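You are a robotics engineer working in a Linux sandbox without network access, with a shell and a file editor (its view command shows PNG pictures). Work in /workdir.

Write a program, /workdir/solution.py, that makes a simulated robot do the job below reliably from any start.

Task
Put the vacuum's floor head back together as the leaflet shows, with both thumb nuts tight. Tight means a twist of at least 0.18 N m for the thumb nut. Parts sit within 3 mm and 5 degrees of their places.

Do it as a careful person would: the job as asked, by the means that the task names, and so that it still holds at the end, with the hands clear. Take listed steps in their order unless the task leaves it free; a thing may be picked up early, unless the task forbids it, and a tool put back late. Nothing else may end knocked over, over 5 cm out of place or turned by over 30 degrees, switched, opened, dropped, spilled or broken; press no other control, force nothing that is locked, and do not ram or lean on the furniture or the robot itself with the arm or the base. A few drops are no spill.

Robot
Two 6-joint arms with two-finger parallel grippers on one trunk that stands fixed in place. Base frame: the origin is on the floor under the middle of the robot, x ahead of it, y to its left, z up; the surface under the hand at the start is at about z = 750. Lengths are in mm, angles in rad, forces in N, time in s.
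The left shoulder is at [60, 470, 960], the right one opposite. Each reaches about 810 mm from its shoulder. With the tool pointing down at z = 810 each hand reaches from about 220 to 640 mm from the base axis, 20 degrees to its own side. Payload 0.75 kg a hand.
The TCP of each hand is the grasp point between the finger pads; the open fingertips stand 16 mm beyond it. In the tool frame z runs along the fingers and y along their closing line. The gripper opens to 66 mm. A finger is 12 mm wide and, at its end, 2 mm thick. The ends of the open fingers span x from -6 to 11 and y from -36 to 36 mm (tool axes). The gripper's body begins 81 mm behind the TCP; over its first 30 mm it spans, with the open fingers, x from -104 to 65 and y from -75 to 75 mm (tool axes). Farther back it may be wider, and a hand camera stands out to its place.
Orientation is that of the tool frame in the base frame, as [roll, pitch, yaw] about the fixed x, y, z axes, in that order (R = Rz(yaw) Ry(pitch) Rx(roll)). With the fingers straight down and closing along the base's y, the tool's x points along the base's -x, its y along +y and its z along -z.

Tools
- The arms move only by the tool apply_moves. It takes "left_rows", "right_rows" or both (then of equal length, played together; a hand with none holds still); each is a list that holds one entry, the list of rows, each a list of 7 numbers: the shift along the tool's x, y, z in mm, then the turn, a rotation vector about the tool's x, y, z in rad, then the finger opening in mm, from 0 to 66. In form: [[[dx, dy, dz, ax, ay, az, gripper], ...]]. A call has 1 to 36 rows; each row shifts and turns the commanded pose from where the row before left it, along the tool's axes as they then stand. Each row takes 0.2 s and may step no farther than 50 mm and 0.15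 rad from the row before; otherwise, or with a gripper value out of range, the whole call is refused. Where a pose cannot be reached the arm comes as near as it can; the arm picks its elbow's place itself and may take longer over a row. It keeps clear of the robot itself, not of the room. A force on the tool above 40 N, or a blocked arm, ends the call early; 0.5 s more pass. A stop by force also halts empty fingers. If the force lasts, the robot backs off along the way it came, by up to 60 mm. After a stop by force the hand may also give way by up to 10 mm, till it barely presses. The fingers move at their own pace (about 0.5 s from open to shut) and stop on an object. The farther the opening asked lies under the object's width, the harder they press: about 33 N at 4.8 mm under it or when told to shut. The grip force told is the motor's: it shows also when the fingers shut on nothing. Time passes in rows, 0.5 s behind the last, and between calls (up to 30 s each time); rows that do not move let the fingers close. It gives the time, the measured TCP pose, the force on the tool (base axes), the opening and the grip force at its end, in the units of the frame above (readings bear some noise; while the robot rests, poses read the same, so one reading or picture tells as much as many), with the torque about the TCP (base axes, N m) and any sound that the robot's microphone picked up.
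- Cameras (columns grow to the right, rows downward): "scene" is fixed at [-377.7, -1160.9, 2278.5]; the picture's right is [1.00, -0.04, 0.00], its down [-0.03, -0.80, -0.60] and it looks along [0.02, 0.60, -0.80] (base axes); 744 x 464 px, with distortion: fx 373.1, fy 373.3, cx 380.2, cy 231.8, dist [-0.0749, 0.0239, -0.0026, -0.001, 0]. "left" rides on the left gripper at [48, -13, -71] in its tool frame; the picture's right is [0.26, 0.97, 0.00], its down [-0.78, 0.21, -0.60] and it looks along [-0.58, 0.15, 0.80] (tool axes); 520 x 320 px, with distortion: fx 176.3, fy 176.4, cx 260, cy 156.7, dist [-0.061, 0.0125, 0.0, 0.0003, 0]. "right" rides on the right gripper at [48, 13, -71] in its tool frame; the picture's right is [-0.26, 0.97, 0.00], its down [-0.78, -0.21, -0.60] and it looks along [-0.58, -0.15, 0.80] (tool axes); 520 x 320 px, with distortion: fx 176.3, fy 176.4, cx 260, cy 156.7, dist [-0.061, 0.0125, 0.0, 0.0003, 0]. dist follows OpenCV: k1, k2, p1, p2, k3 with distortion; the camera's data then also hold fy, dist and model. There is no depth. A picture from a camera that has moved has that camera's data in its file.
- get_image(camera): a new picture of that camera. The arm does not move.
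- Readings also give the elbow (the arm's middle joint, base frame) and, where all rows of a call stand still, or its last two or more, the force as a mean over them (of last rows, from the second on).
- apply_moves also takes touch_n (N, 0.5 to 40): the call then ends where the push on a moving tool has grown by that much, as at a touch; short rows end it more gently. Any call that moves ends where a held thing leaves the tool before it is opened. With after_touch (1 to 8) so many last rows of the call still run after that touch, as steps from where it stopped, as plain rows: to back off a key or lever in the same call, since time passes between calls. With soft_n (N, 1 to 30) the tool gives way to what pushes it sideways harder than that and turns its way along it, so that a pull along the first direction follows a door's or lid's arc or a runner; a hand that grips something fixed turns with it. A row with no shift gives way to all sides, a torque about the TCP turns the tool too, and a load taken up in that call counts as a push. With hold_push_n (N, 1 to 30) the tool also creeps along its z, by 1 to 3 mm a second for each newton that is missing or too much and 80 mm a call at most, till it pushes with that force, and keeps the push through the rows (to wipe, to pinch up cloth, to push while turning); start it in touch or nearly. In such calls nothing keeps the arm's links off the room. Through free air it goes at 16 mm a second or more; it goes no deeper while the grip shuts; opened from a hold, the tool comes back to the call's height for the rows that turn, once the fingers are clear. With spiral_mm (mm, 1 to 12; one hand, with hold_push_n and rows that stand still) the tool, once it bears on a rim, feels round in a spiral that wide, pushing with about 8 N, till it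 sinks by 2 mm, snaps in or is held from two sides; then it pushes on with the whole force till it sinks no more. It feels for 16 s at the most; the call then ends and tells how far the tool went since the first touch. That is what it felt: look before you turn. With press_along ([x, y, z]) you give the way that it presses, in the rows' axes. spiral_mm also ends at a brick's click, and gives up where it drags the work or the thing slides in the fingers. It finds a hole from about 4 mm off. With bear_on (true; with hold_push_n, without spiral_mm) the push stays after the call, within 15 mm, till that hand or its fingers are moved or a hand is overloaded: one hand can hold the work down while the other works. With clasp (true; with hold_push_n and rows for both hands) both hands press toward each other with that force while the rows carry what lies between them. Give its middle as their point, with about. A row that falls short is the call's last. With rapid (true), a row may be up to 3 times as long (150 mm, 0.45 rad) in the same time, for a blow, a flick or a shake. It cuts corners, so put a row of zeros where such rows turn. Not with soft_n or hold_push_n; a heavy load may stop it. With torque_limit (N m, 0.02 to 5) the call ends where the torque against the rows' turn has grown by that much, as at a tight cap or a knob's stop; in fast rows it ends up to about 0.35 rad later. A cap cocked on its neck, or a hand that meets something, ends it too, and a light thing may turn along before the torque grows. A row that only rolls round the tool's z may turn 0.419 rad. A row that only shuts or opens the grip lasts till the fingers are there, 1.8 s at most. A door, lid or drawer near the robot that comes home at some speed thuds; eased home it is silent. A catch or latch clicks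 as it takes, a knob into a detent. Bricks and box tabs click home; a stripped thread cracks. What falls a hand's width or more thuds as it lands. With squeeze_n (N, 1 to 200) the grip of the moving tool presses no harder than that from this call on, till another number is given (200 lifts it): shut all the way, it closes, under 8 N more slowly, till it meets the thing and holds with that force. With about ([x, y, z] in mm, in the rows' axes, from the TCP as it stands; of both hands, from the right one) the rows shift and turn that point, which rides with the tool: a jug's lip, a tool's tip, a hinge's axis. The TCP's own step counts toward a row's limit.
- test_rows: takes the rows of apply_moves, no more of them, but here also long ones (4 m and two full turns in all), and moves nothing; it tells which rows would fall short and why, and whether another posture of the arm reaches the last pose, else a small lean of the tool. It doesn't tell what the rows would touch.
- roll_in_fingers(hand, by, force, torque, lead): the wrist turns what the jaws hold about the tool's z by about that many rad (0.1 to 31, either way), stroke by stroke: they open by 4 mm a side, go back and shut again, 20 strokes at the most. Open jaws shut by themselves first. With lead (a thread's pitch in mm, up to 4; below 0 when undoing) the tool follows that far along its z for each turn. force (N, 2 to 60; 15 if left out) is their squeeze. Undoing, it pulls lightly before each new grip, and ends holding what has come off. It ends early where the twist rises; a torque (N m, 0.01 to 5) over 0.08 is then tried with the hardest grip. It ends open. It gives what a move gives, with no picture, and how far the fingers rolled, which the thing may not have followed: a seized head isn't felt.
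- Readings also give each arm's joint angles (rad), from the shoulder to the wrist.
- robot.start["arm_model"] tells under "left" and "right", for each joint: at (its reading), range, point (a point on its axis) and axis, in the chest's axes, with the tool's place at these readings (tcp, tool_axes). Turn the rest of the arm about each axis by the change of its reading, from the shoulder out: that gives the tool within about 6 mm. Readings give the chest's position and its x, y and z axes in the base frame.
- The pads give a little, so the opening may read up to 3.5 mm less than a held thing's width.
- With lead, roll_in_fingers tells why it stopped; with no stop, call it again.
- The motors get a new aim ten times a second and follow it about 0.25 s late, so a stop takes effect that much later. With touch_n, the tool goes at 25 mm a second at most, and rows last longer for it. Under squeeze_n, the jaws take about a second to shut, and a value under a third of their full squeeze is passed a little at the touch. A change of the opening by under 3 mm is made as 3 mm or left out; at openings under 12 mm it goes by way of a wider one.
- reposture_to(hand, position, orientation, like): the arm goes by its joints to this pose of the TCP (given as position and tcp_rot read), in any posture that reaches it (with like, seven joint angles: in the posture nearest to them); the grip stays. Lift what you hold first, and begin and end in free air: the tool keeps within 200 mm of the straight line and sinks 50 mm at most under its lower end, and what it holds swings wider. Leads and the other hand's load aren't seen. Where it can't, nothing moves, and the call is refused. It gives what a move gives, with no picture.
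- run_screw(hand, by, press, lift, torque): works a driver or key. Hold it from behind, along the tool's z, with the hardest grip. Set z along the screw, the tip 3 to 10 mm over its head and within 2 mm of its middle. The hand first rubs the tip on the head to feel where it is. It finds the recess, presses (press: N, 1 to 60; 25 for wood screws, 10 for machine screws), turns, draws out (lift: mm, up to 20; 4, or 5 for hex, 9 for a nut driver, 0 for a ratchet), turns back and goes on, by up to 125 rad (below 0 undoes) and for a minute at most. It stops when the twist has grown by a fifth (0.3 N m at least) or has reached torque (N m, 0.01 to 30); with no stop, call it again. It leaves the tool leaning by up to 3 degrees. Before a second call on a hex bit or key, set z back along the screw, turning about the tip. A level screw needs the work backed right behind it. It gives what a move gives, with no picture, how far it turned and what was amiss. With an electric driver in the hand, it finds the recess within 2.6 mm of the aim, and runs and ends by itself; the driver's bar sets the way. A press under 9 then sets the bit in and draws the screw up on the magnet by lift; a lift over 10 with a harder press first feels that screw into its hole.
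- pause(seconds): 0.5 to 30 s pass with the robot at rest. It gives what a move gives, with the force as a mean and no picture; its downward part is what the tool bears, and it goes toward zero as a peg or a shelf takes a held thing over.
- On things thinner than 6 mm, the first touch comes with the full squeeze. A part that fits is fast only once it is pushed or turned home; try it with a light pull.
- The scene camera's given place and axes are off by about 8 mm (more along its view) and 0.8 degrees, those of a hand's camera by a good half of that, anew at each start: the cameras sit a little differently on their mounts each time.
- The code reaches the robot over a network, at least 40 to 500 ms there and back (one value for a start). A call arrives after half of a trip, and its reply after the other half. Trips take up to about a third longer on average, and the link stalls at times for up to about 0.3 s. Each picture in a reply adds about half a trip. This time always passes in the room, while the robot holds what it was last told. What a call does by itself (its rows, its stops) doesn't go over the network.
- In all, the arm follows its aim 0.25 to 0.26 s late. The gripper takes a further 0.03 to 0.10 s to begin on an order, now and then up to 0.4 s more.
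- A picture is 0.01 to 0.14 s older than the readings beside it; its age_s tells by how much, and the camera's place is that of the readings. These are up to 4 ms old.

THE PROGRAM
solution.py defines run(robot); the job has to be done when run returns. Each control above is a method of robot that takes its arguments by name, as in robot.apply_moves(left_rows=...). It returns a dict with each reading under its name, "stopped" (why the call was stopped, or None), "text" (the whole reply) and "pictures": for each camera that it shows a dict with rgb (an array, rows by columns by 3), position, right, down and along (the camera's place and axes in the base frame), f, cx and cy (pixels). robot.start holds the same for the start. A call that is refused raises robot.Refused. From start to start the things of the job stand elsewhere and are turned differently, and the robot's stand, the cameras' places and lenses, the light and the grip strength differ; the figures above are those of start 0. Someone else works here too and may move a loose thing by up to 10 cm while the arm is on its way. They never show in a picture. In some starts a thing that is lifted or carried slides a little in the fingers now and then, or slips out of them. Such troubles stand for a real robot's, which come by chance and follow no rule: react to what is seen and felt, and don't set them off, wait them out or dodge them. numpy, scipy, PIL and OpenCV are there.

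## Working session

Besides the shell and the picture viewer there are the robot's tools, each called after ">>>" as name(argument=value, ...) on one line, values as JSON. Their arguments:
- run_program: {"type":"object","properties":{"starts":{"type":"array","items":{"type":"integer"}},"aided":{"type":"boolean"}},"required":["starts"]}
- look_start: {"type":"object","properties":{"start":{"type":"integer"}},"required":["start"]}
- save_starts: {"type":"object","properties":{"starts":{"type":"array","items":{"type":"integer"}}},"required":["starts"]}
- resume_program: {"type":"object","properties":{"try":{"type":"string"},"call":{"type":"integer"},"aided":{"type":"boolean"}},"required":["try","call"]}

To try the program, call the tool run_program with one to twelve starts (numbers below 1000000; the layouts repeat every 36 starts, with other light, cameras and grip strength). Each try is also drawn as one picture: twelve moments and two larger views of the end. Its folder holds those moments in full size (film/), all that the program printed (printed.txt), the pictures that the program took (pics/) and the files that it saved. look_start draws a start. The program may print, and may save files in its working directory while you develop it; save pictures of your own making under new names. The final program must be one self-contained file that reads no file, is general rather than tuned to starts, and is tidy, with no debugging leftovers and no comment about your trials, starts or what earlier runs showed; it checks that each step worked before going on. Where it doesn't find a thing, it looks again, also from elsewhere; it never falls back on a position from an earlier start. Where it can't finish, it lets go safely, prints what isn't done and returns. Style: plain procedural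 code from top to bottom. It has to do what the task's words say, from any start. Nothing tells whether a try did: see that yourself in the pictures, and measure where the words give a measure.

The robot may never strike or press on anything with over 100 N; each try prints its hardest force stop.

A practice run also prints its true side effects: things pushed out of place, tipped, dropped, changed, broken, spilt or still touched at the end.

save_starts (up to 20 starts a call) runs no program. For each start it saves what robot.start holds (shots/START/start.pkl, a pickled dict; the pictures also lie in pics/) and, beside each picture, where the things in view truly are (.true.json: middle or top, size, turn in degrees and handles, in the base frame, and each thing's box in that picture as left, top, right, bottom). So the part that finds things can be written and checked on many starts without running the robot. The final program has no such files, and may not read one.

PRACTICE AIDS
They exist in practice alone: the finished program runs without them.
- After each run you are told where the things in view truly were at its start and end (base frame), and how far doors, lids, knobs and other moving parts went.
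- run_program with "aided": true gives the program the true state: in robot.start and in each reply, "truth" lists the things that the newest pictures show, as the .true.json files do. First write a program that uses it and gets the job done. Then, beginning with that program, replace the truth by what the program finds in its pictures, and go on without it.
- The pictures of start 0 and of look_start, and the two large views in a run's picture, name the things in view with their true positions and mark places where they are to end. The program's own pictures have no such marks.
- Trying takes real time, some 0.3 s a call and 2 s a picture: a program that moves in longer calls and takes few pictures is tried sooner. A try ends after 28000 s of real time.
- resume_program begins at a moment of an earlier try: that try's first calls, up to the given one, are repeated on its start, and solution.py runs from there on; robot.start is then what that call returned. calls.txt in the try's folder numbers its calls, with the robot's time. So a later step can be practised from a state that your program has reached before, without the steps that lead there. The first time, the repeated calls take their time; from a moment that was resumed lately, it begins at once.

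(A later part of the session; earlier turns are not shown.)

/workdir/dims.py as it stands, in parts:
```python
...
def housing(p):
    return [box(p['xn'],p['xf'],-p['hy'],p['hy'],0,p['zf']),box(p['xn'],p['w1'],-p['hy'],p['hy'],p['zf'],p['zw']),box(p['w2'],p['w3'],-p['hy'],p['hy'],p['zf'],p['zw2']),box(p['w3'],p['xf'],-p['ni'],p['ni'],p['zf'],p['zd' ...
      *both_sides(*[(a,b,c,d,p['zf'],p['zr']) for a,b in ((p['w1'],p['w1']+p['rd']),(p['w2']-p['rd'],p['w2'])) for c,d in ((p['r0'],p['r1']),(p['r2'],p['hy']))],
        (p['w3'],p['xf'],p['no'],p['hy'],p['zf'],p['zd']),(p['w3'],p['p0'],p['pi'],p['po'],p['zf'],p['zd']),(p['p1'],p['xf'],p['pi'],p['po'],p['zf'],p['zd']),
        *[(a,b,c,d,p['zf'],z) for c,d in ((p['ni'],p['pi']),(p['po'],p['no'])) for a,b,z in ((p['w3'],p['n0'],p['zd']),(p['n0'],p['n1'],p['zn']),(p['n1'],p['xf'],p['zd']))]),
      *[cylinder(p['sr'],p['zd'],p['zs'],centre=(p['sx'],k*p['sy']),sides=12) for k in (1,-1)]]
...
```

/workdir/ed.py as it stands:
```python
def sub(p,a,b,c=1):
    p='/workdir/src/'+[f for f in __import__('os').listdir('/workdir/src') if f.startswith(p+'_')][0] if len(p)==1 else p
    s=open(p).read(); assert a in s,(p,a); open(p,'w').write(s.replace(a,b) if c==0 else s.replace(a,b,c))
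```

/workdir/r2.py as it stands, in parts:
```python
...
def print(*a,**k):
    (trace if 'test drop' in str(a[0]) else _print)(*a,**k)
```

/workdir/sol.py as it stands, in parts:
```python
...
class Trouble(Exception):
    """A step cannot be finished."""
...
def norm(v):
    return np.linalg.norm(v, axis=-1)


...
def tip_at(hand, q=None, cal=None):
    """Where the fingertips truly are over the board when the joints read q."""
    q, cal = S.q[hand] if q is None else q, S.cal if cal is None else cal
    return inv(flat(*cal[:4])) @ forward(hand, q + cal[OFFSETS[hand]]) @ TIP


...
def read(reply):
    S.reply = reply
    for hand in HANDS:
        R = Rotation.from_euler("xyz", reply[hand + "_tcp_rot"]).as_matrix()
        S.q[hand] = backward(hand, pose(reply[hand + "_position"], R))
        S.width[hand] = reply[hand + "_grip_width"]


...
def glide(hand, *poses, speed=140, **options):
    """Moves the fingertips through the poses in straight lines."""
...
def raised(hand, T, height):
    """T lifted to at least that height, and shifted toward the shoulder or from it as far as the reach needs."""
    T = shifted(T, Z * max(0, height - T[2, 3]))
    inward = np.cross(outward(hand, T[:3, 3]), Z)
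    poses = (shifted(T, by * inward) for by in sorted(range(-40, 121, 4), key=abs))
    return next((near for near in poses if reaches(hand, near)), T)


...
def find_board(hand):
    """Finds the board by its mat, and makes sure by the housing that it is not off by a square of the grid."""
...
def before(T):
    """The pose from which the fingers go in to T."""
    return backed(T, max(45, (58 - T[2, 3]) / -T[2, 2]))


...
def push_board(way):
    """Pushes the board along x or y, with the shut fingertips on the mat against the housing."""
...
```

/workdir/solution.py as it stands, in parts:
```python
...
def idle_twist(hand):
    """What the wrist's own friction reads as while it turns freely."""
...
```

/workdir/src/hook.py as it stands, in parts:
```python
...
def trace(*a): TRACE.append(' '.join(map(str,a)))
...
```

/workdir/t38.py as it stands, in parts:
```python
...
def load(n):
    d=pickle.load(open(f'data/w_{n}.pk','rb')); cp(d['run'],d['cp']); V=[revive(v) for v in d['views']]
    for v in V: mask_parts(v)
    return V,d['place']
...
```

>>> run_program(starts=[164,170,172,174,151,157], aided=true)

```text
start 164: the program ran to its end; ended at 1244 s after 639 calls; force stops 0; side effects: none; picture: runs/058_start164/film.png
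truly, at the start (base frame, mm): bearing block middle [377.0, 129.0, 777.0], turned 123.0 degrees; small wheel middle [361.0, -443.0, 779.0], turned -146.0 degrees; bearing block middle [401.0, 255.0, 777.0], turned 2.0 degrees; small wheel middle [457.0, -345.0, 779.0], turned -90.0 degrees; brush roller middle [537.0, 311.0, 777.0], turned 112.0 degrees; sole plate middle [580.0, -345.0, 774.0], turned -90.0 degrees; thumb nut middle [389.0, -373.0, 765.0], turned -90.0 degrees; thumb nut middle [689.0, -182.0, 765.0], turned 99.0 degrees; floor head housing middle [534.0, -50.0, 781.0], turned -90.0 degrees; vacuum repair board middle [535.0, -50.0, 764.0], turned -90.0 degrees
truly, at the end (base frame, mm): bearing block middle [465.0, -169.0, 781.0], turned -89.0 degrees; small wheel middle [525.0, -149.0, 785.0], turned -89.0 degrees; bearing block middle [462.0, 63.0, 781.0], turned 91.0 degrees; small wheel middle [522.0, 46.0, 785.0], turned 90.0 degrees; brush roller middle [463.0, -54.0, 783.0], turned 91.0 degrees; sole plate middle [496.0, -51.0, 796.0], turned -89.0 degrees; thumb nut middle [525.0, -104.0, 798.0], turned -66.0 degrees; thumb nut middle [523.0, 0.0, 798.0], turned 136.0 degrees; floor head housing middle [524.0, -52.0, 781.0], turned -89.0 degrees
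truly, parts that move: brown carton front bottom flap turns from 90 (shut) to 0 (open) degrees: 0.1 at the start, 0.1 to 0.1 on the way, 0.1 at the end
[639] The floor head is together and both nuts are tight.

start 170: the program ran to its end; ended at 1406 s after 693 calls; force stops 0; side effects: none; picture: runs/058_start170/film.png
truly, at the start (base frame, mm): bearing block middle [347.0, 199.0, 777.0], turned 128.0 degrees; small wheel middle [665.0, -98.0, 779.0], turned -106.0 degrees; bearing block middle [430.0, 387.0, 777.0], turned -130.0 degrees; small wheel middle [405.0, -140.0, 779.0], turned -32.0 degrees; brush roller middle [594.0, 314.0, 775.0], turned 30.0 degrees; sole plate middle [634.0, -331.0, 774.0], turned 91.0 degrees; thumb nut middle [465.0, -419.0, 765.0], turned -79.0 degrees; thumb nut middle [357.0, -381.0, 765.0], turned -84.0 degrees; floor head housing middle [534.0, 0.0, 781.0], turned -90.0 degrees; vacuum repair board middle [535.0, 0.0, 764.0], turned -90.0 degrees
truly, at the end (base frame, mm): bearing block middle [477.0, -120.0, 781.0], turned -89.0 degrees; small wheel middle [532.0, 96.0, 785.0], turned -89.0 degrees; bearing block middle [472.0, 112.0, 781.0], turned -89.0 degrees; small wheel middle [535.0, -102.0, 785.0], turned -89.0 degrees; brush roller middle [474.0, -3.0, 783.0], turned -89.0 degrees; sole plate middle [506.0, -4.0, 796.0], turned -89.0 degrees; thumb nut middle [535.0, -55.0, 798.0], turned -64.0 degrees; thumb nut middle [534.0, 49.0, 798.0], turned -53.0 degrees
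truly, parts that move: brown carton front bottom flap turns from 90 (shut) to 0 (open) degrees: 0.1 at the start, 0.1 to 0.1 on the way, 0.1 at the end
[403] Mishap: the right arm was stopped: stopped in row 6 (right hand): the held thing left the tool; the commanded pose is now the measured one.
[693] The floor head is together and both nuts are tight.

start 172: the program ran to its end; ended at 1409 s after 703 calls; force stops 0; side effects: none; picture: runs/058_start172/film.png
truly, at the start (base frame, mm): bearing block middle [355.0, 347.0, 777.0], turned -93.0 degrees; small wheel middle [465.0, -225.0, 779.0], turned 151.0 degrees; bearing block middle [663.0, 112.0, 777.0], turned -143.0 degrees; small wheel middle [401.0, -365.0, 779.0], turned -4.0 degrees; brush roller middle [607.0, 272.0, 775.0], turned 116.0 degrees; sole plate middle [613.0, -352.0, 772.0], turned 2.0 degrees; thumb nut middle [404.0, -179.0, 765.0], turned 135.0 degrees; thumb nut middle [339.0, -170.0, 761.0], turned -32.0 degrees; floor head housing middle [534.0, 0.0, 781.0], turned -90.0 degrees; vacuum repair board middle [535.0, 0.0, 764.0], turned -90.0 degrees
truly, at the end (base frame, mm): bearing block middle [466.0, 112.0, 781.0], turned -92.0 degrees; small wheel middle [525.0, 93.0, 785.0], turned -92.0 degrees; bearing block middle [458.0, -120.0, 781.0], turned 88.0 degrees; small wheel middle [519.0, -103.0, 785.0], turned -92.0 degrees; brush roller middle [462.0, -3.0, 783.0], turned 88.0 degrees; sole plate middle [493.0, -4.0, 796.0], turned -92.0 degrees; thumb nut middle [520.0, -58.0, 798.0], turned 104.0 degrees; thumb nut middle [523.0, 46.0, 798.0], turned 97.0 degrees
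[421] Mishap: the nut has tipped in the fingers.
[703] The floor head is together and both nuts are tight.

start 174: the program ran to its end; ended at 1768 s after 744 calls; force stops 0; side effects: none; picture: runs/058_start174/film.png
truly, at the start (base frame, mm): bearing block middle [396.0, -94.0, 777.0], turned 85.0 degrees; small wheel middle [456.0, -89.0, 779.0], turned -1.0 degrees; bearing block middle [508.0, 112.0, 777.0], turned -77.0 degrees; small wheel middle [401.0, -143.0, 779.0], turned -79.0 degrees; brush roller middle [644.0, 267.0, 775.0], turned 21.0 degrees; sole plate middle [630.0, -345.0, 774.0], turned -90.0 degrees; thumb nut middle [387.0, -244.0, 761.0], turned -151.0 degrees; thumb nut middle [733.0, -297.0, 765.0], turned 155.0 degrees; floor head housing middle [584.0, -50.0, 781.0], turned -90.0 degrees; vacuum repair board middle [585.0, -50.0, 764.0], turned -90.0 degrees
truly, at the end (base frame, mm): bearing block middle [515.0, -148.0, 781.0], turned -92.0 degrees; small wheel middle [582.0, 64.0, 785.0], turned 90.0 degrees; bearing block middle [522.0, 83.0, 781.0], turned -92.0 degrees; small wheel middle [576.0, -131.0, 785.0], turned -92.0 degrees; brush roller middle [519.0, -31.0, 783.0], turned -92.0 degrees; sole plate middle [550.0, -32.0, 796.0], turned -92.0 degrees; thumb nut middle [581.0, 18.0, 798.0], turned 162.0 degrees; thumb nut middle [578.0, -86.0, 798.0], turned 92.0 degrees
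[727] Mishap: the housing is out of reach.
[731] Mishap: the housing is out of reach.
[735] Mishap: the housing is out of reach.
[739] Mishap: the housing is out of reach.
[739] == back False 739 clock 1754 cpu 3
[744] Not done: putting the board back.

start 151: the program ran to its end; ended at 1517 s after 658 calls; force stops 0; side effects: none; picture: runs/058_start151/film.png
truly, at the start (base frame, mm): bearing block middle [305.0, 268.0, 777.0], turned 28.0 degrees; small wheel middle [343.0, -163.0, 779.0], turned -93.0 degrees; bearing block middle [316.0, -16.0, 777.0], turned 124.0 degrees; small wheel middle [313.0, -399.0, 779.0], turned -134.0 degrees; brush roller middle [525.0, 320.0, 775.0], turned 62.0 degrees; sole plate middle [600.0, -341.0, 766.0], turned -88.0 degrees; thumb nut middle [619.0, -184.0, 765.0], turned 15.0 degrees; thumb nut middle [338.0, -217.0, 765.0], turned 163.0 degrees; floor head housing middle [484.0, -50.0, 781.0], turned -90.0 degrees; vacuum repair board middle [485.0, -50.0, 764.0], turned -90.0 degrees
truly, at the end (base frame, mm): bearing block middle [407.0, 62.0, 781.0], turned 93.0 degrees; small wheel middle [468.0, 47.0, 785.0], turned 93.0 degrees; bearing block middle [420.0, -169.0, 781.0], turned 93.0 degrees; small wheel middle [479.0, -148.0, 785.0], turned -87.0 degrees; brush roller middle [413.0, -53.0, 783.0], turned -87.0 degrees; sole plate middle [445.0, -53.0, 796.0], turned -87.0 degrees; thumb nut middle [471.0, 1.0, 798.0], turned 157.0 degrees; thumb nut middle [476.0, -103.0, 798.0], turned 149.0 degrees; floor head housing middle [474.0, -51.0, 781.0], turned -87.0 degrees; vacuum repair board middle [474.0, -50.0, 764.0], turned -87.0 degrees
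[580] Mishap: the right arm was stopped: stopped in row 4 (right hand): the held thing left the tool; the commanded pose is now the measured one.
[658] The floor head is together and both nuts are tight.

start 157: the program ran to its end; ended at 1367 s after 631 calls; force stops 0; side effects: none; picture: runs/058_start157/film.png
truly, at the start (base frame, mm): bearing block middle [321.0, 227.0, 777.0], turned 107.0 degrees; small wheel middle [433.0, -138.0, 779.0], turned 176.0 degrees; bearing block middle [363.0, 122.0, 777.0], turned -180.0 degrees; small wheel middle [417.0, -313.0, 779.0], turned 0.0 degrees; brush roller middle [583.0, 351.0, 775.0], turned -156.0 degrees; sole plate middle [530.0, -245.0, 774.0], turned -90.0 degrees; thumb nut middle [330.0, -396.0, 761.0], turned 163.0 degrees; thumb nut middle [304.0, -98.0, 765.0], turned 82.0 degrees; floor head housing middle [484.0, 50.0, 781.0], turned -90.0 degrees; vacuum repair board middle [485.0, 50.0, 764.0], turned -90.0 degrees
truly, at the end (base frame, mm): bearing block middle [424.0, 165.0, 781.0], turned 91.0 degrees; small wheel middle [483.0, 149.0, 785.0], turned -89.0 degrees; bearing block middle [428.0, -67.0, 781.0], turned 91.0 degrees; small wheel middle [488.0, -48.0, 785.0], turned -89.0 degrees; brush roller middle [426.0, 49.0, 783.0], turned 91.0 degrees; sole plate middle [457.0, 50.0, 796.0], turned -89.0 degrees; thumb nut middle [486.0, -2.0, 798.0], turned 3.0 degrees; thumb nut middle [484.0, 102.0, 798.0], turned 70.0 degrees; floor head housing middle [486.0, 50.0, 781.0], turned -89.0 degrees; vacuum repair board middle [486.0, 49.0, 764.0], turned -89.0 degrees
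[631] The floor head is together and both nuts are tight.
```

```bash
cd /workdir; cat > t45.py <<'E'
import pickle,glob,sys,numpy as np,re
for d in sorted(glob.glob(f'runs/{sys.argv[1]}*')):
    L=pickle.load(open(d+'/log.pkl','rb')); tr=open(d+'/trace.txt').read()
    st=[(int(m[2]),m[1]) for m in re.finditer(r'== (\w+) \w+ (\d+)',tr)]
    print(d); print('  ',[l for l in tr.split('\n') if 'seat roller' in l or 'shifted' in l][1:])
    out={}
    for n,(name,kw,r) in enumerate(L):
        if name!='get_image' or not r.get('truth'): continue
        T=r['truth']; T=T['things'] if isinstance(T,dict) else T
        ro=[t for t in T if 'roller' in t['name']]; bl=[t for t in T if 'block' in t['name'] and t['centre'][2]>780]
        if not ro or not bl or abs(ro[0]['centre'][2]-783)>2: continue
        c=np.array(ro[0]['centre'][:2]); e=[(116-np.linalg.norm(np.array(b['centre'][:2])-c))*np.sign(b['centre'][1]-c[1]) for b in bl]
        s=next((k for m,k in st if n<=m),'end'); out.setdefault(s,[]).append((n,np.mean(e)))
    for s,v in out.items():
        print('    ',s,' '.join(f'{n}:{e:.1f}' for n,e in v) if s in('s2','s5') else f'{np.mean([e for n,e in v]):.2f} ({len(v)})')
E
python t45.py 058; grep -n "return\|push\|shove" runs/058_start174/trace.txt | cut -c1-160
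```

```text
runs/058_start151
   ['[191] seat roller [ 0.48 -3.88  0.51  0.01]', '[205] shifted 3.9 [-0.4  3.8  0.4] [ 9. 12. -4.] [-63.42   0.08  28.33] 30.3', '[211] seat roller [-0.14 -1.53  1.27  0.02]', '[223] shifted 1.53 [-0.4  1.6  0.1] [ 9.  7. -0.] [-63.81   1.44  28.09] 30.7', '[229] seat roller [-0.38  0.5   1.22  0.02]']
     s2 189:-4.0 191:-4.0 194:-4.0 209:-1.0 211:-1.0 214:-1.0 227:1.0 229:1.0
     s3 1.00 (11)
     s4 1.00 (5)
     s5 320:1.0 322:1.0 325:1.0 332:1.0 335:1.0 346:1.0 348:1.0
     s6 0.88 (20)
     s7 0.94 (18)
     back 0.38 (4)
runs/058_start157
   ['[224] seat roller [ 0.56 -0.72  1.06  0.01]']
     s2 222:-0.0 224:-0.0
     s3 -0.02 (10)
     s4 -0.27 (8)
     s5 345:-0.5 347:-0.5 350:-1.1 358:-1.1 361:-0.5 371:-1.1 373:-0.5
     s6 -0.31 (15)
     s7 -0.76 (15)
     back 0.01 (4)
runs/058_start164
   ['[216] seat roller [ 0.07 -0.95  0.73  0.01]']
     s2 214:-1.0 216:-1.0
     s3 -1.01 (10)
     s4 -1.01 (6)
     s5 319:-1.0 321:-1.0 324:-1.0 332:-1.0 335:-1.0 346:-1.0 348:-1.0
     s6 -0.78 (20)
     s7 -0.93 (15)
     back -0.84 (6)
runs/058_start170
   ['[245] seat roller [-0.04 -2.26  0.95  0.01]', '[257] shifted 2.26 [-0.   2.2 -0.2] [-4. -2.  2.] [-64.86   3.13  27.47] 30.9', '[263] seat roller [-0.4   1.23  1.31  0.01]']
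     s2 243:-2.5 245:-2.5 248:-2.5 261:1.5 263:1.5
     s3 1.50 (13)
     s4 1.50 (5)
     s5 361:1.5 363:1.5 367:1.5 374:1.5 378:1.5 390:1.0 392:1.0
     s6 1.04 (25)
     s7 1.69 (15)
     back 1.62 (4)
runs/058_start172
   ['[262] seat roller [-0.59 -0.6   0.86  0.  ]']
     s2 260:-0.5 262:-0.5
     s3 -0.33 (12)
     s4 0.30 (5)
     s5 370:-0.0 372:-0.0 376:-0.0 383:-0.0 387:-0.0 397:0.5 399:0.5
     s6 0.11 (22)
     s7 0.26 (15)
     back 0.73 (4)
runs/058_start174
   ['[285] seat roller [-0.85  0.94  0.75  0.  ]']
     s2 283:1.0 285:1.0
     s3 0.83 (5)
     s4 0.84 (8)
     s5 378:1.0 380:1.0 383:1.0 390:1.0 393:1.0 404:1.0 406:1.0
     s6 1.14 (20)
     s7 0.99 (15)
     back 1.35 (10)
33:[163] shove 168 [-151.6   46.4   -1.1] [-7.  3.  8.] [ 17. -13.   2.]
210:[641] return [128.61 -49.71   0.  ] 0.03
211:[641] push left [ -0.   -71.71  -0.  ] [ -5.18 137.57   4.  ] [ 0.   -0.39 -0.92]
212:[657] shove 80 [ -1.6 -66.8  -0.1] [ 1.  8. -1.] [-10.  21.   7.]
215:[661] return [122.64   5.91   0.  ] 0.03
216:[661] push left [62.88  0.    0.  ] [-105.2    47.98    4.  ] [ 0.39  0.   -0.92]
217:[674] shove 64 [55.2  2.8  0.3] [ 7.  3. -1.] [-19.  16.   8.]
220:[678] return [82.36 18.04  0.  ] -0.02
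221:[678] push right [ 0.   40.04  0.  ] [  -4.84 -136.75    4.  ] [ 0.    0.39 -0.92]
222:[690] shove 48 [-2.8 35.  -0.4] [-6.  4.  1.] [-10. -17.   5.]
225:[694] return [ 84.9  -10.71   0.  ] -0.02
226:[694] push right [64.45  0.    0.  ] [-101.62  -21.86    4.  ] [ 0.39  0.   -0.92]
227:[707] shove 64 [58.5 -1.3  1. ] [-3.  0.  2.] [-17. -10.   6.]
230:[711] return [ 36.12 -17.18   0.  ] -0.01
231:[711] push right [58.12  0.    0.  ] [-101.57  -20.2     4.  ] [ 0.39  0.   -0.92]
232:[723] shove 56 [50.  -6.   0.6] [ -2.   8. -13.] [-20. -14.   7.]
235:[727] return [ -4.12 -19.62   0.  ] -0.02
237:[731] return [ -4.12 -19.62   0.  ] -0.02
239:[735] return [ -4.12 -19.62   0.  ] -0.02
241:[739] return [ -4.12 -19.62   0.  ] -0.02
```

```bash
cd /workdir; python - <<'E'
from ed import sub
sub('i','''    """Pushes the board along x or y, with the shut fingertips on the mat against the housing."""''','''    """Pushes the board along x or y with the shut fingertips against the housing; False if no arm reaches it."""''')
sub('i','''    if not options:
        raise Trouble("the housing is out of reach")
    _, _, hand, T = min(options)''','''    if not options:
        return False
    _, _, hand, T = min(options)''')
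sub('i','''    glide(hand, raised(hand, before(tip_at(hand)), 0), speed=50)
    find_board(hand)


def return''','''    glide(hand, raised(hand, before(tip_at(hand)), 0), speed=50)
    find_board(hand)
    return True


def return''')
sub('i','''        if abs(way[1]) > 18:
            push_board(way[1] * Y)
        elif way[0] > 16:
            push_board(way[0] / np.ceil(way[0] / 60) * X)
        else:
            break
''','''        pushed = abs(way[1]) > 18 and push_board(way[1] * Y)
        if not pushed and way[0] > 16:
            pushed = push_board(way[0] / np.ceil(way[0] / 60) * X)
        if not pushed:
            break
''')
E
grep -B8 -A14 "^Mishap" runs/058_start151/trace.txt | cut -c1-200; grep -B10 -A10 "^Mishap" runs/058_start172/trace.txt | cut -c1-200; grep -h "twists" runs/058_*/trace.txt runs/056_*/trace.txt | cut -c1-200
```

```text
[564]    refit nut [-0.2 -0.9  0.1] [1. 1. 0.] 0.67 56
[564]   nut [ -2.74 -52.89  43.04] [-0.74  1.3  -0.19] [-0.74  1.3  -0.19] 0.01
[570]    refit nut [-0.4 -0.2 -1.2] [-0.  2. -0.] 0.70 56
[570]   nut [ -3.18 -53.05  41.84] [-0.46  0.22  1.44] [-0.46  0.22  1.44] 0.02
[576]    refit nut [ 0.1  0.  -1. ] [-0.  2. -0.] 0.70 56
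[576]   nut [ -3.12 -53.05  40.87] [0.91 0.32 1.3 ] [0.91 0.32 1.3 ] 0.01
   [578] apply_moves: stopped in row 12 (right hand): the torque grew by the amount asked; the commanded pose is now the measured one
   [580] apply_moves: stopped in row 4 (right hand): the held thing left the tool; the commanded pose is now the measured one
Mishap: the right arm was stopped: stopped in row 4 (right hand): the held thing left the tool; the commanded pose is now the measured one.
[588]    housing plate [0.7 1.5 0. ] [  0.   0. -11.] 0.77 1058
[588]    refit nut [-0.6  1.9 -0.6] [  7. -40.   2.] 0.75 95
[588] seat nut [-0.08  0.53  0.26  0.04]
[599]    refit nut [0.5 0.2 0.1] [-3.  2.  0.] 0.76 56
[600]   nut [ -3.19 -50.88  40.32] [-1.5   0.39  9.58] [-0.77 -0.53 -1.32] 0.02
   [602] apply_moves: stopped in row 4 (right hand): the torque grew by the amount asked; the commanded pose is now the measured one
[606]    refit nut [-0.7 -1.9 -0. ] [ 2.  1. -0.] 0.75 56
[608]   nut [ -3.94 -52.73  40.27] [ 1.59  0.95 -1.9 ] [0.32 1.2  1.62] 0.01
[617]   twists 0.14 (0.00 0.10 0.12 0.05 -0.15 -0.02 0.12 0.24 0.33) 23.6
== s7 True 620 clock 1429 cpu 3
[620] return [ 47.93 -46.72   0.  ] -0.04
[620] push left [ -0.   -68.72  -0.  ] [ -7.54 137.65   4.  ] [ 0.   -0.39 -0.92]
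[635] shove 72 [ -0.9 -58.9  -1. ] [11.  3. -0.] [-11.  22.   7.]
[639] board left [433.81 -56.85 757.38  -0.  ] (0.86 0.52 0.48)
[409] took nut left True [0.5 0.  1. ] [7. 6. 9.] width 24.4
[411]    held nut [ 0.2 -0.4 -0.2] [-5. -1. -0.] 0.61 36
[414]    held nut [0.1 0.  0. ] [-6. -8. -0.] 0.67 36
[414]    housing plate [-1.2  0.3 -0. ] [ 0. -0.  8.] 0.68 327
[417] nut at [-1.7  0.8 10.8] [-14.  -8. -12.]
   [418] apply_moves: the left tool went since the first touch: [-0.8, 0.1, -0.1]
   [419] apply_moves: stopped in row 2 (left hand): the force on the tool changed by as much as was asked; the commanded pose now lies on the row's line, as far along as the tool got
[420]    held nut [-1.2  0.8  0.8] [-11. -16.   0.] 0.57 34
[420]    housing plate [ 2.  0. -0.] [ 0. -0.  1.] 0.62 299
[420] nut on [-4.8  0.6 11. ] [-54. -61. -27.]
Mishap: the nut has tipped in the fingers.
[426]    held nut [-0.  -0.3 -0.1] [-13.  -3.  -0.] 0.64 34
[440]    housing plate [-0.7  0.2  0. ] [ 0.  0. -6.] 0.86 1078
[440]    refit nut [-0.4 -1.2 -0.6] [-20. -35.  -0.] 0.92 88
[440] seat nut [-140.83  -15.21  -32.86    0.04]
[443]    refit nut [-0.2  0.3  0. ] [-1. -1. 18.] 0.84 55
[449] took nut left True [-0.5  0.6 -0.5] [-10.  -4.   5.] width 23.7
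[451]    held nut [ 0.7 -0.3 -1.2] [2. 3. 0.] 0.77 39
[454]    held nut [-0.1  0.4  0.3] [2. 2. 0.] 0.74 40
[454]    housing plate [-0.2  0.3 -0. ] [-0. -0. -0.] 0.67 313
[457] nut at [-1.7  0.5 11.1] [ 5.  5. -3.]
[486]   twists 0.11 (0.00 0.03 0.09 0.21 0.27 0.26 0.27 0.20 0.02 0.14 0.14) 21.1
[617]   twists 0.14 (0.00 0.10 0.12 0.05 -0.15 -0.02 0.12 0.24 0.33) 23.6
[476]   twists 0.13 (0.00 0.22 0.24 0.40) 23.4
[591]   twists 0.14 (0.00 0.21 0.25 0.02 0.00 0.06 0.07 0.17 0.23 0.13 0.08 0.15 0.14 -0.01) 20.6
[483]   twists 0.12 (0.00 0.23 0.18 -0.03 -0.04 -0.00 0.17 0.28 0.28 0.31) 23.2
[581]   twists 0.15 (0.00 0.09 0.25 0.28 0.30 0.31) 23.2
[547]   twists 0.13 (0.00 0.19 0.24 -0.01 0.07 0.13 0.14 0.22 0.23 0.27 0.25) 22.2
[653]   twists 0.14 (0.00 0.21 0.23 0.27 0.35) 23.4
[559]   twists 0.14 (0.00 0.14 0.12 0.05 0.05 -0.04 0.02 0.18 0.27 0.21 0.20 0.21 0.11 0.03 0.15 0.13 0.31 0.30 0.35) 21.8
[665]   twists 0.11 (0.00 0.11 0.07 -0.09 -0.03 0.13 0.22 0.31) 23.3
[528]   twists 0.15 (0.00 0.34) 23.1
[638]   twists 0.13 (0.00 0.31 0.40) 24.7
[523]   twists 0.13 (0.00 -0.06 -0.02 0.07 0.22 0.21 0.32) 23.2
[633]   twists 0.13 (0.00 0.07 0.01 0.12 0.20 0.32) 23.2
[527]   twists 0.15 (0.00 0.24 0.23 0.29 0.30) 24.1
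[632]   twists 0.14 (0.00 -0.01 0.04 0.19 0.23 0.27 0.29 0.25) 23.8
[509]   twists 0.12 (0.00 0.13 0.13 -0.07 -0.03 0.03 0.08 0.13 0.21 0.25 0.34) 23.4
[619]   twists 0.12 (0.00 -0.02 -0.02 0.07 0.09 0.20 0.29 0.04 0.31) 22.3
[510]   twists 0.14 (0.00 0.16 0.26 -0.08 0.04 0.14 0.15 0.24) 21.4
[619]   twists 0.11 (0.00 -0.04 -0.02 0.09 0.23 0.20 0.30 0.28 0.26) 23.8
[422]   twists 0.12 (0.00 0.32) 24.0
[538]   twists 0.11 (0.00 0.25 0.17 0.09 -0.02 -0.00 0.12 0.22 0.28 0.32) 23.2
[464]   twists 0.15 (0.00 0.02 0.11 0.21 0.36) 23.2
[569]   twists 0.12 (0.00 -0.06 0.01 0.07 0.17 0.25 0.28 0.39) 23.2
[524]   twists 0.10 (0.00 -0.05 0.12 0.09 0.15 0.25 0.17 0.32) 23.2
[625]   twists 0.14 (0.00 0.41) 23.2
[424]   twists 0.12 (0.00 0.24 0.25 0.08 0.01 0.09 0.11 0.25 0.29) 21.8
[527]   twists 0.14 (0.00 -0.06 -0.02 0.09 0.15 0.28 0.27 0.29 0.29) 23.7
[488]   twists 0.12 (0.00 0.02 0.08 -0.00 0.13 0.25 0.30 0.31) 24.1
[610]   twists 0.13 (0.00 0.30 0.22 0.19 0.04 0.02 0.06 0.18 0.22 0.27 0.08 -0.15 -0.06 -0.05) 21.0
[540]   twists 0.13 (0.00 0.14 -0.06 -0.02 0.03 0.08 0.19 0.20 0.25 0.28 0.17 0.04 0.11 0.14) 21.4
[654]   twists 0.11 (0.00 -0.00 0.02 0.13 0.27 0.24 0.28 0.29) 23.6
[481]   twists 0.14 (0.00 0.32) 24.3
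[582]   twists 0.18 (0.00 0.04 -0.06 0.07 0.24 0.30 0.33) 23.7
```

```bash
cd /workdir; cat > t46.py <<'E'
import pickle,glob,sys,numpy as np,re
for d in sorted(glob.glob(f'runs/{sys.argv[1]}*')):
    L=pickle.load(open(d+'/log.pkl','rb')); tr=open(d+'/trace.txt').read()
    print(d)
    for side,m in zip((1,-1,-1,-1),re.finditer(r'\[(\d+)\]   twists (.*)',tr)):
        k=int(m[1]); s=''
        for n in range(k-45,min(k+30,len(L))):
            name,kw,r=L[n]
            if n==k: s+=' |W| '
            if r.get('stopped') and 'torque' in r['stopped']: s+=' (stop)'
            if name!='get_image' or not r.get('truth'): continue
            T=r['truth']; T=T['things'] if isinstance(T,dict) else T
            for t in T:
                if 'nut' in t['name'] and t['centre'][2]>790 and 20<t['centre'][1]*side<90: s+=f" {n}:{t['yaw']:.0f}/{t['centre'][2]-790:.0f}"
        print('  ',m[2]); print('     ',s)
E
python t46.py 058
```

```text
runs/058_start151
   0.11 (0.00 0.03 0.09 0.21 0.27 0.26 0.27 0.20 0.02 0.14 0.14) 21.1
       446:60/11 453:134/10 460:-173/9 468:-110/8 (stop) 475:154/8 |W|  493:152/8 500:152/8 503:152/8 509:154/8 514:154/8
   0.14 (0.00 0.10 0.12 0.05 -0.15 -0.02 0.12 0.24 0.33) 23.6
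       576:-127/8 (stop) 586:146/8 588:146/8 599:146/8 (stop) 606:146/8 |W|  624:144/8
runs/058_start157
   0.13 (0.00 0.22 0.24 0.40) 23.4
       431:-89/11 439:-31/11 446:45/10 453:102/9 459:165/8 468:73/8 |W|  483:69/8 490:69/8 493:69/8 498:69/8 503:69/8 505:69/8
   0.14 (0.00 0.21 0.25 0.02 0.00 0.06 0.07 0.17 0.23 0.13 0.08 0.15 0.14 -0.01) 20.6
       550:-22/10 557:44/9 563:103/8 (stop) 572:4/8 |W|  597:4/8
runs/058_start164
   0.12 (0.00 0.23 0.18 -0.03 -0.04 -0.00 0.17 0.28 0.28 0.31) 23.2
       441:49/11 449:107/10 457:180/9 463:-125/8 (stop) 469:140/8 |W|  490:135/8 497:135/8 500:135/8 505:136/8 510:136/8 512:136/8
   0.15 (0.00 0.09 0.25 0.28 0.30 0.31) 23.2
       537:75/12 543:145/11 549:-156/11 555:-94/10 562:-33/9 568:28/8 (stop) 574:-57/8 |W|  588:-67/8
runs/058_start170
   0.13 (0.00 0.19 0.24 -0.01 0.07 0.13 0.14 0.22 0.23 0.27 0.25) 22.2
       506:-88/10 513:-26/9 522:44/8 (stop) 532:-53/8 |W|  554:-54/8 565:-54/8 568:-54/8 574:-53/8
   0.14 (0.00 0.21 0.23 0.27 0.35) 23.4
       614:130/11 620:-169/11 628:-109/10 635:-36/9 641:21/8 (stop) 647:-55/8 |W|  660:-64/8 674:-63/8 677:-63/8
runs/058_start172
   0.14 (0.00 0.14 0.12 0.05 0.05 -0.04 0.02 0.18 0.27 0.21 0.20 0.21 0.11 0.03 0.15 0.13 0.31 0.30 0.35) 21.8
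       515:141/9 526:-160/8 535:101/8 |W|  566:97/8 573:97/8 576:97/8 581:97/8 586:97/8 588:97/8
   0.11 (0.00 0.11 0.07 -0.09 -0.03 0.13 0.22 0.31) 23.3
       621:-56/11 627:11/11 635:64/10 644:125/9 651:-169/8 (stop) 657:109/8 |W|  671:105/8 687:101/8 690:101/8
runs/058_start174
   0.15 (0.00 0.34) 23.1
       488:-58/12 494:5/11 501:64/11 507:131/10 513:-172/9 519:-112/8 (stop) 526:166/8 |W|  535:164/8 543:164/8 546:164/8 551:164/8 556:164/8
   0.13 (0.00 0.31 0.40) 24.7
       602:6/11 613:65/10 619:126/9 625:-169/8 (stop) 631:97/8 |W|  645:95/8
```

```bash
cd /workdir; python - <<'E'
import glob,re,numpy as np
rows=[]
for f in sorted(glob.glob('runs/05[1-8]*/trace.txt')):
    for m in re.finditer(r'\[(\d+)\]   twists (\S+) \((.*)\) (\S+)',open(f).read()):
        t=np.array(m[3].split(),float); rows.append((f[5:18],m[1],t.max(),(t>.22).sum(),m[4]))
print(len(rows)); 
for r in rows:
    if r[2]<=.29 and r[3]<4: print(r)
E
```

```text
104
('051_start82/t', '646', np.float64(0.23), np.int64(1), '20.4')
('051_start83/t', '471', np.float64(0.2), np.int64(0), '21.1')
('051_start91/t', '548', np.float64(0.29), np.int64(3), '20.9')
('054_start107/', '577', np.float64(0.24), np.int64(1), '20.5')
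('054_start132/', '1226', np.float64(0.09), np.int64(0), '23.1')
('054_start132/', '1270', np.float64(0.07), np.int64(0), '24.4')
('055_start145/', '830', np.float64(0.23), np.int64(1), '21.2')
('056_start152/', '510', np.float64(0.26), np.int64(2), '21.4')
('056_start158/', '540', np.float64(0.28), np.int64(2), '21.4')
('058_start151/', '486', np.float64(0.27), np.int64(3), '21.1')
('058_start157/', '591', np.float64(0.25), np.int64(2), '20.6')
```

```bash
cd /workdir; python - <<'E'
from ed import sub
sub('h','''    idle, snug = idle_twist(hand), False
    for _ in range(16):''','''    idle, snug, firm = idle_twist(hand), False, 0
    for _ in range(18):''')
sub('h','''            if max(twists) > .29 or sum(felt > .22 for felt in twists) > 1:''','''            firm += sum(felt > .22 for felt in twists)
            if max(twists) > .29 or firm > 3:''')
E
python mkfinal.py solution.py; diff solution.py old/v10/final_057.py; python -c "import solution"; grep -n "#" solution.py | cut -c1-170
```

```text
1919 lines
1610,1611c1610,1611
<     idle, snug, firm = idle_twist(hand), False, 0
<     for _ in range(18):
---
>     idle, snug = idle_twist(hand), False
>     for _ in range(16):
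1615,1616c1615
<             firm += sum(felt > .22 for felt in twists)
<             if max(twists) > .29 or firm > 3:
---
>             if max(twists) > .29 or sum(felt > .22 for felt in twists) > 1:
1686c1685
<     """Pushes the board along x or y with the shut fingertips against the housing; False if no arm reaches it."""
---
>     """Pushes the board along x or y, with the shut fingertips on the mat against the housing."""
1700c1699
<         return False
---
>         raise Trouble("the housing is out of reach")
1711d1709
<     return True
1718,1721c1716,1720
<         pushed = abs(way[1]) > 18 and push_board(way[1] * Y)
<         if not pushed and way[0] > 16:
<             pushed = push_board(way[0] / np.ceil(way[0] / 60) * X)
<         if not pushed:
---
>         if abs(way[1]) > 18:
>             push_board(way[1] * Y)
>         elif way[0] > 16:
>             push_board(way[0] / np.ceil(way[0] / 60) * X)
>         else:
17:S = SimpleNamespace()  # what the program knows as it runs
28:# ---------------------------------------------------------------- poses (4 x 4 matrices)
95:# ---------------------------------------------------------------- the arms
99:TIP = pose((3.5, 0, 16))  # the middle between the fingertips, in the tool's frame
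103:FRICTION = np.array([4.3, 12.5, 7.5, 2.5, 2.5, 4.5]) / 1000  # by how much a moving joint trails its command
104:STIFFNESS = np.array([73, 265, 230, 50, 100, 20]) * 1000  # N mm for each rad
130:# S.cal holds the board's x, y, z and yaw in the base frame, then for each hand the errors of its
131:# six joint readings and of its camera's mount. S.cov is the covariance of all these.
184:# ---------------------------------------------------------------- moving
347:# ---------------------------------------------------------------- the hand cameras
393:# One finger about the middle of its tip, y outward: a wedge and the knuckle below the camera.
398:# Its three straight edges against the background, each with a direction that leaves the finger.
446:MAT = np.array([184., 434])  # half sizes of the mat within the board's wooden rim
670:# ---------------------------------------------------------------- the parts' shapes
744:# ---------------------------------------------------------------- fitting shapes to pictures
836:# ---------------------------------------------------------------- measuring what lies on the board
838:# The share of a part's edges that the pictures must bear out for it to count as seen.
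938:# ---------------------------------------------------------------- finding the parts
944:# How a part can lie: its turn before the yaw, the range of yaws that differ, and how many to try.
1120:# ---------------------------------------------------------------- planning a grip
1123:FIXTURES = [*both_sides((-106, -94, 100, 138, 0, 8), (-106, -80, 126, 138, 0, 8),  # the housing's nest
1125:            cylinder(19, 30, 94, ALONG_X, (0, 20), sides=12),  # the housing's neck
1126:            *[box(x - 3, x + 3, y - 6, y + 6, 0, 5) for x in (-14, 14) for y in (225, 365)],  # chocks
1129:# How far each kind of part stands out under the shape that is fitted to its edges.
1320:# ---------------------------------------------------------------- taking and putting down
1322:# How far a part may be expected to shift and turn about the fingertips.
1426:# ---------------------------------------------------------------- the steps of the leaflet
1554:            send(hand, [[*down, 0, 0, 0]] * 12, touch_n=.5)  # a stop takes the command back to the arm
1621:        if S.width[hand] < 20:  # the fingers have slid off the nut
1628:# ---------------------------------------------------------------- sliding the board
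1727:# ---------------------------------------------------------------- the whole job
1729:# The seats in the housing's frame, in the leaflet's order, and the hands that may fill them.
1738:# How far off in x, y, z and tilt a seated part may be measured. A wheel that is in its pocket at all lies right,
1739:# and so does a plate that lies flat, though it may have drawn the housing along in its nest.
1770:    elif S.mishaps > 9:  # as a last resort it is set down right where it is
```

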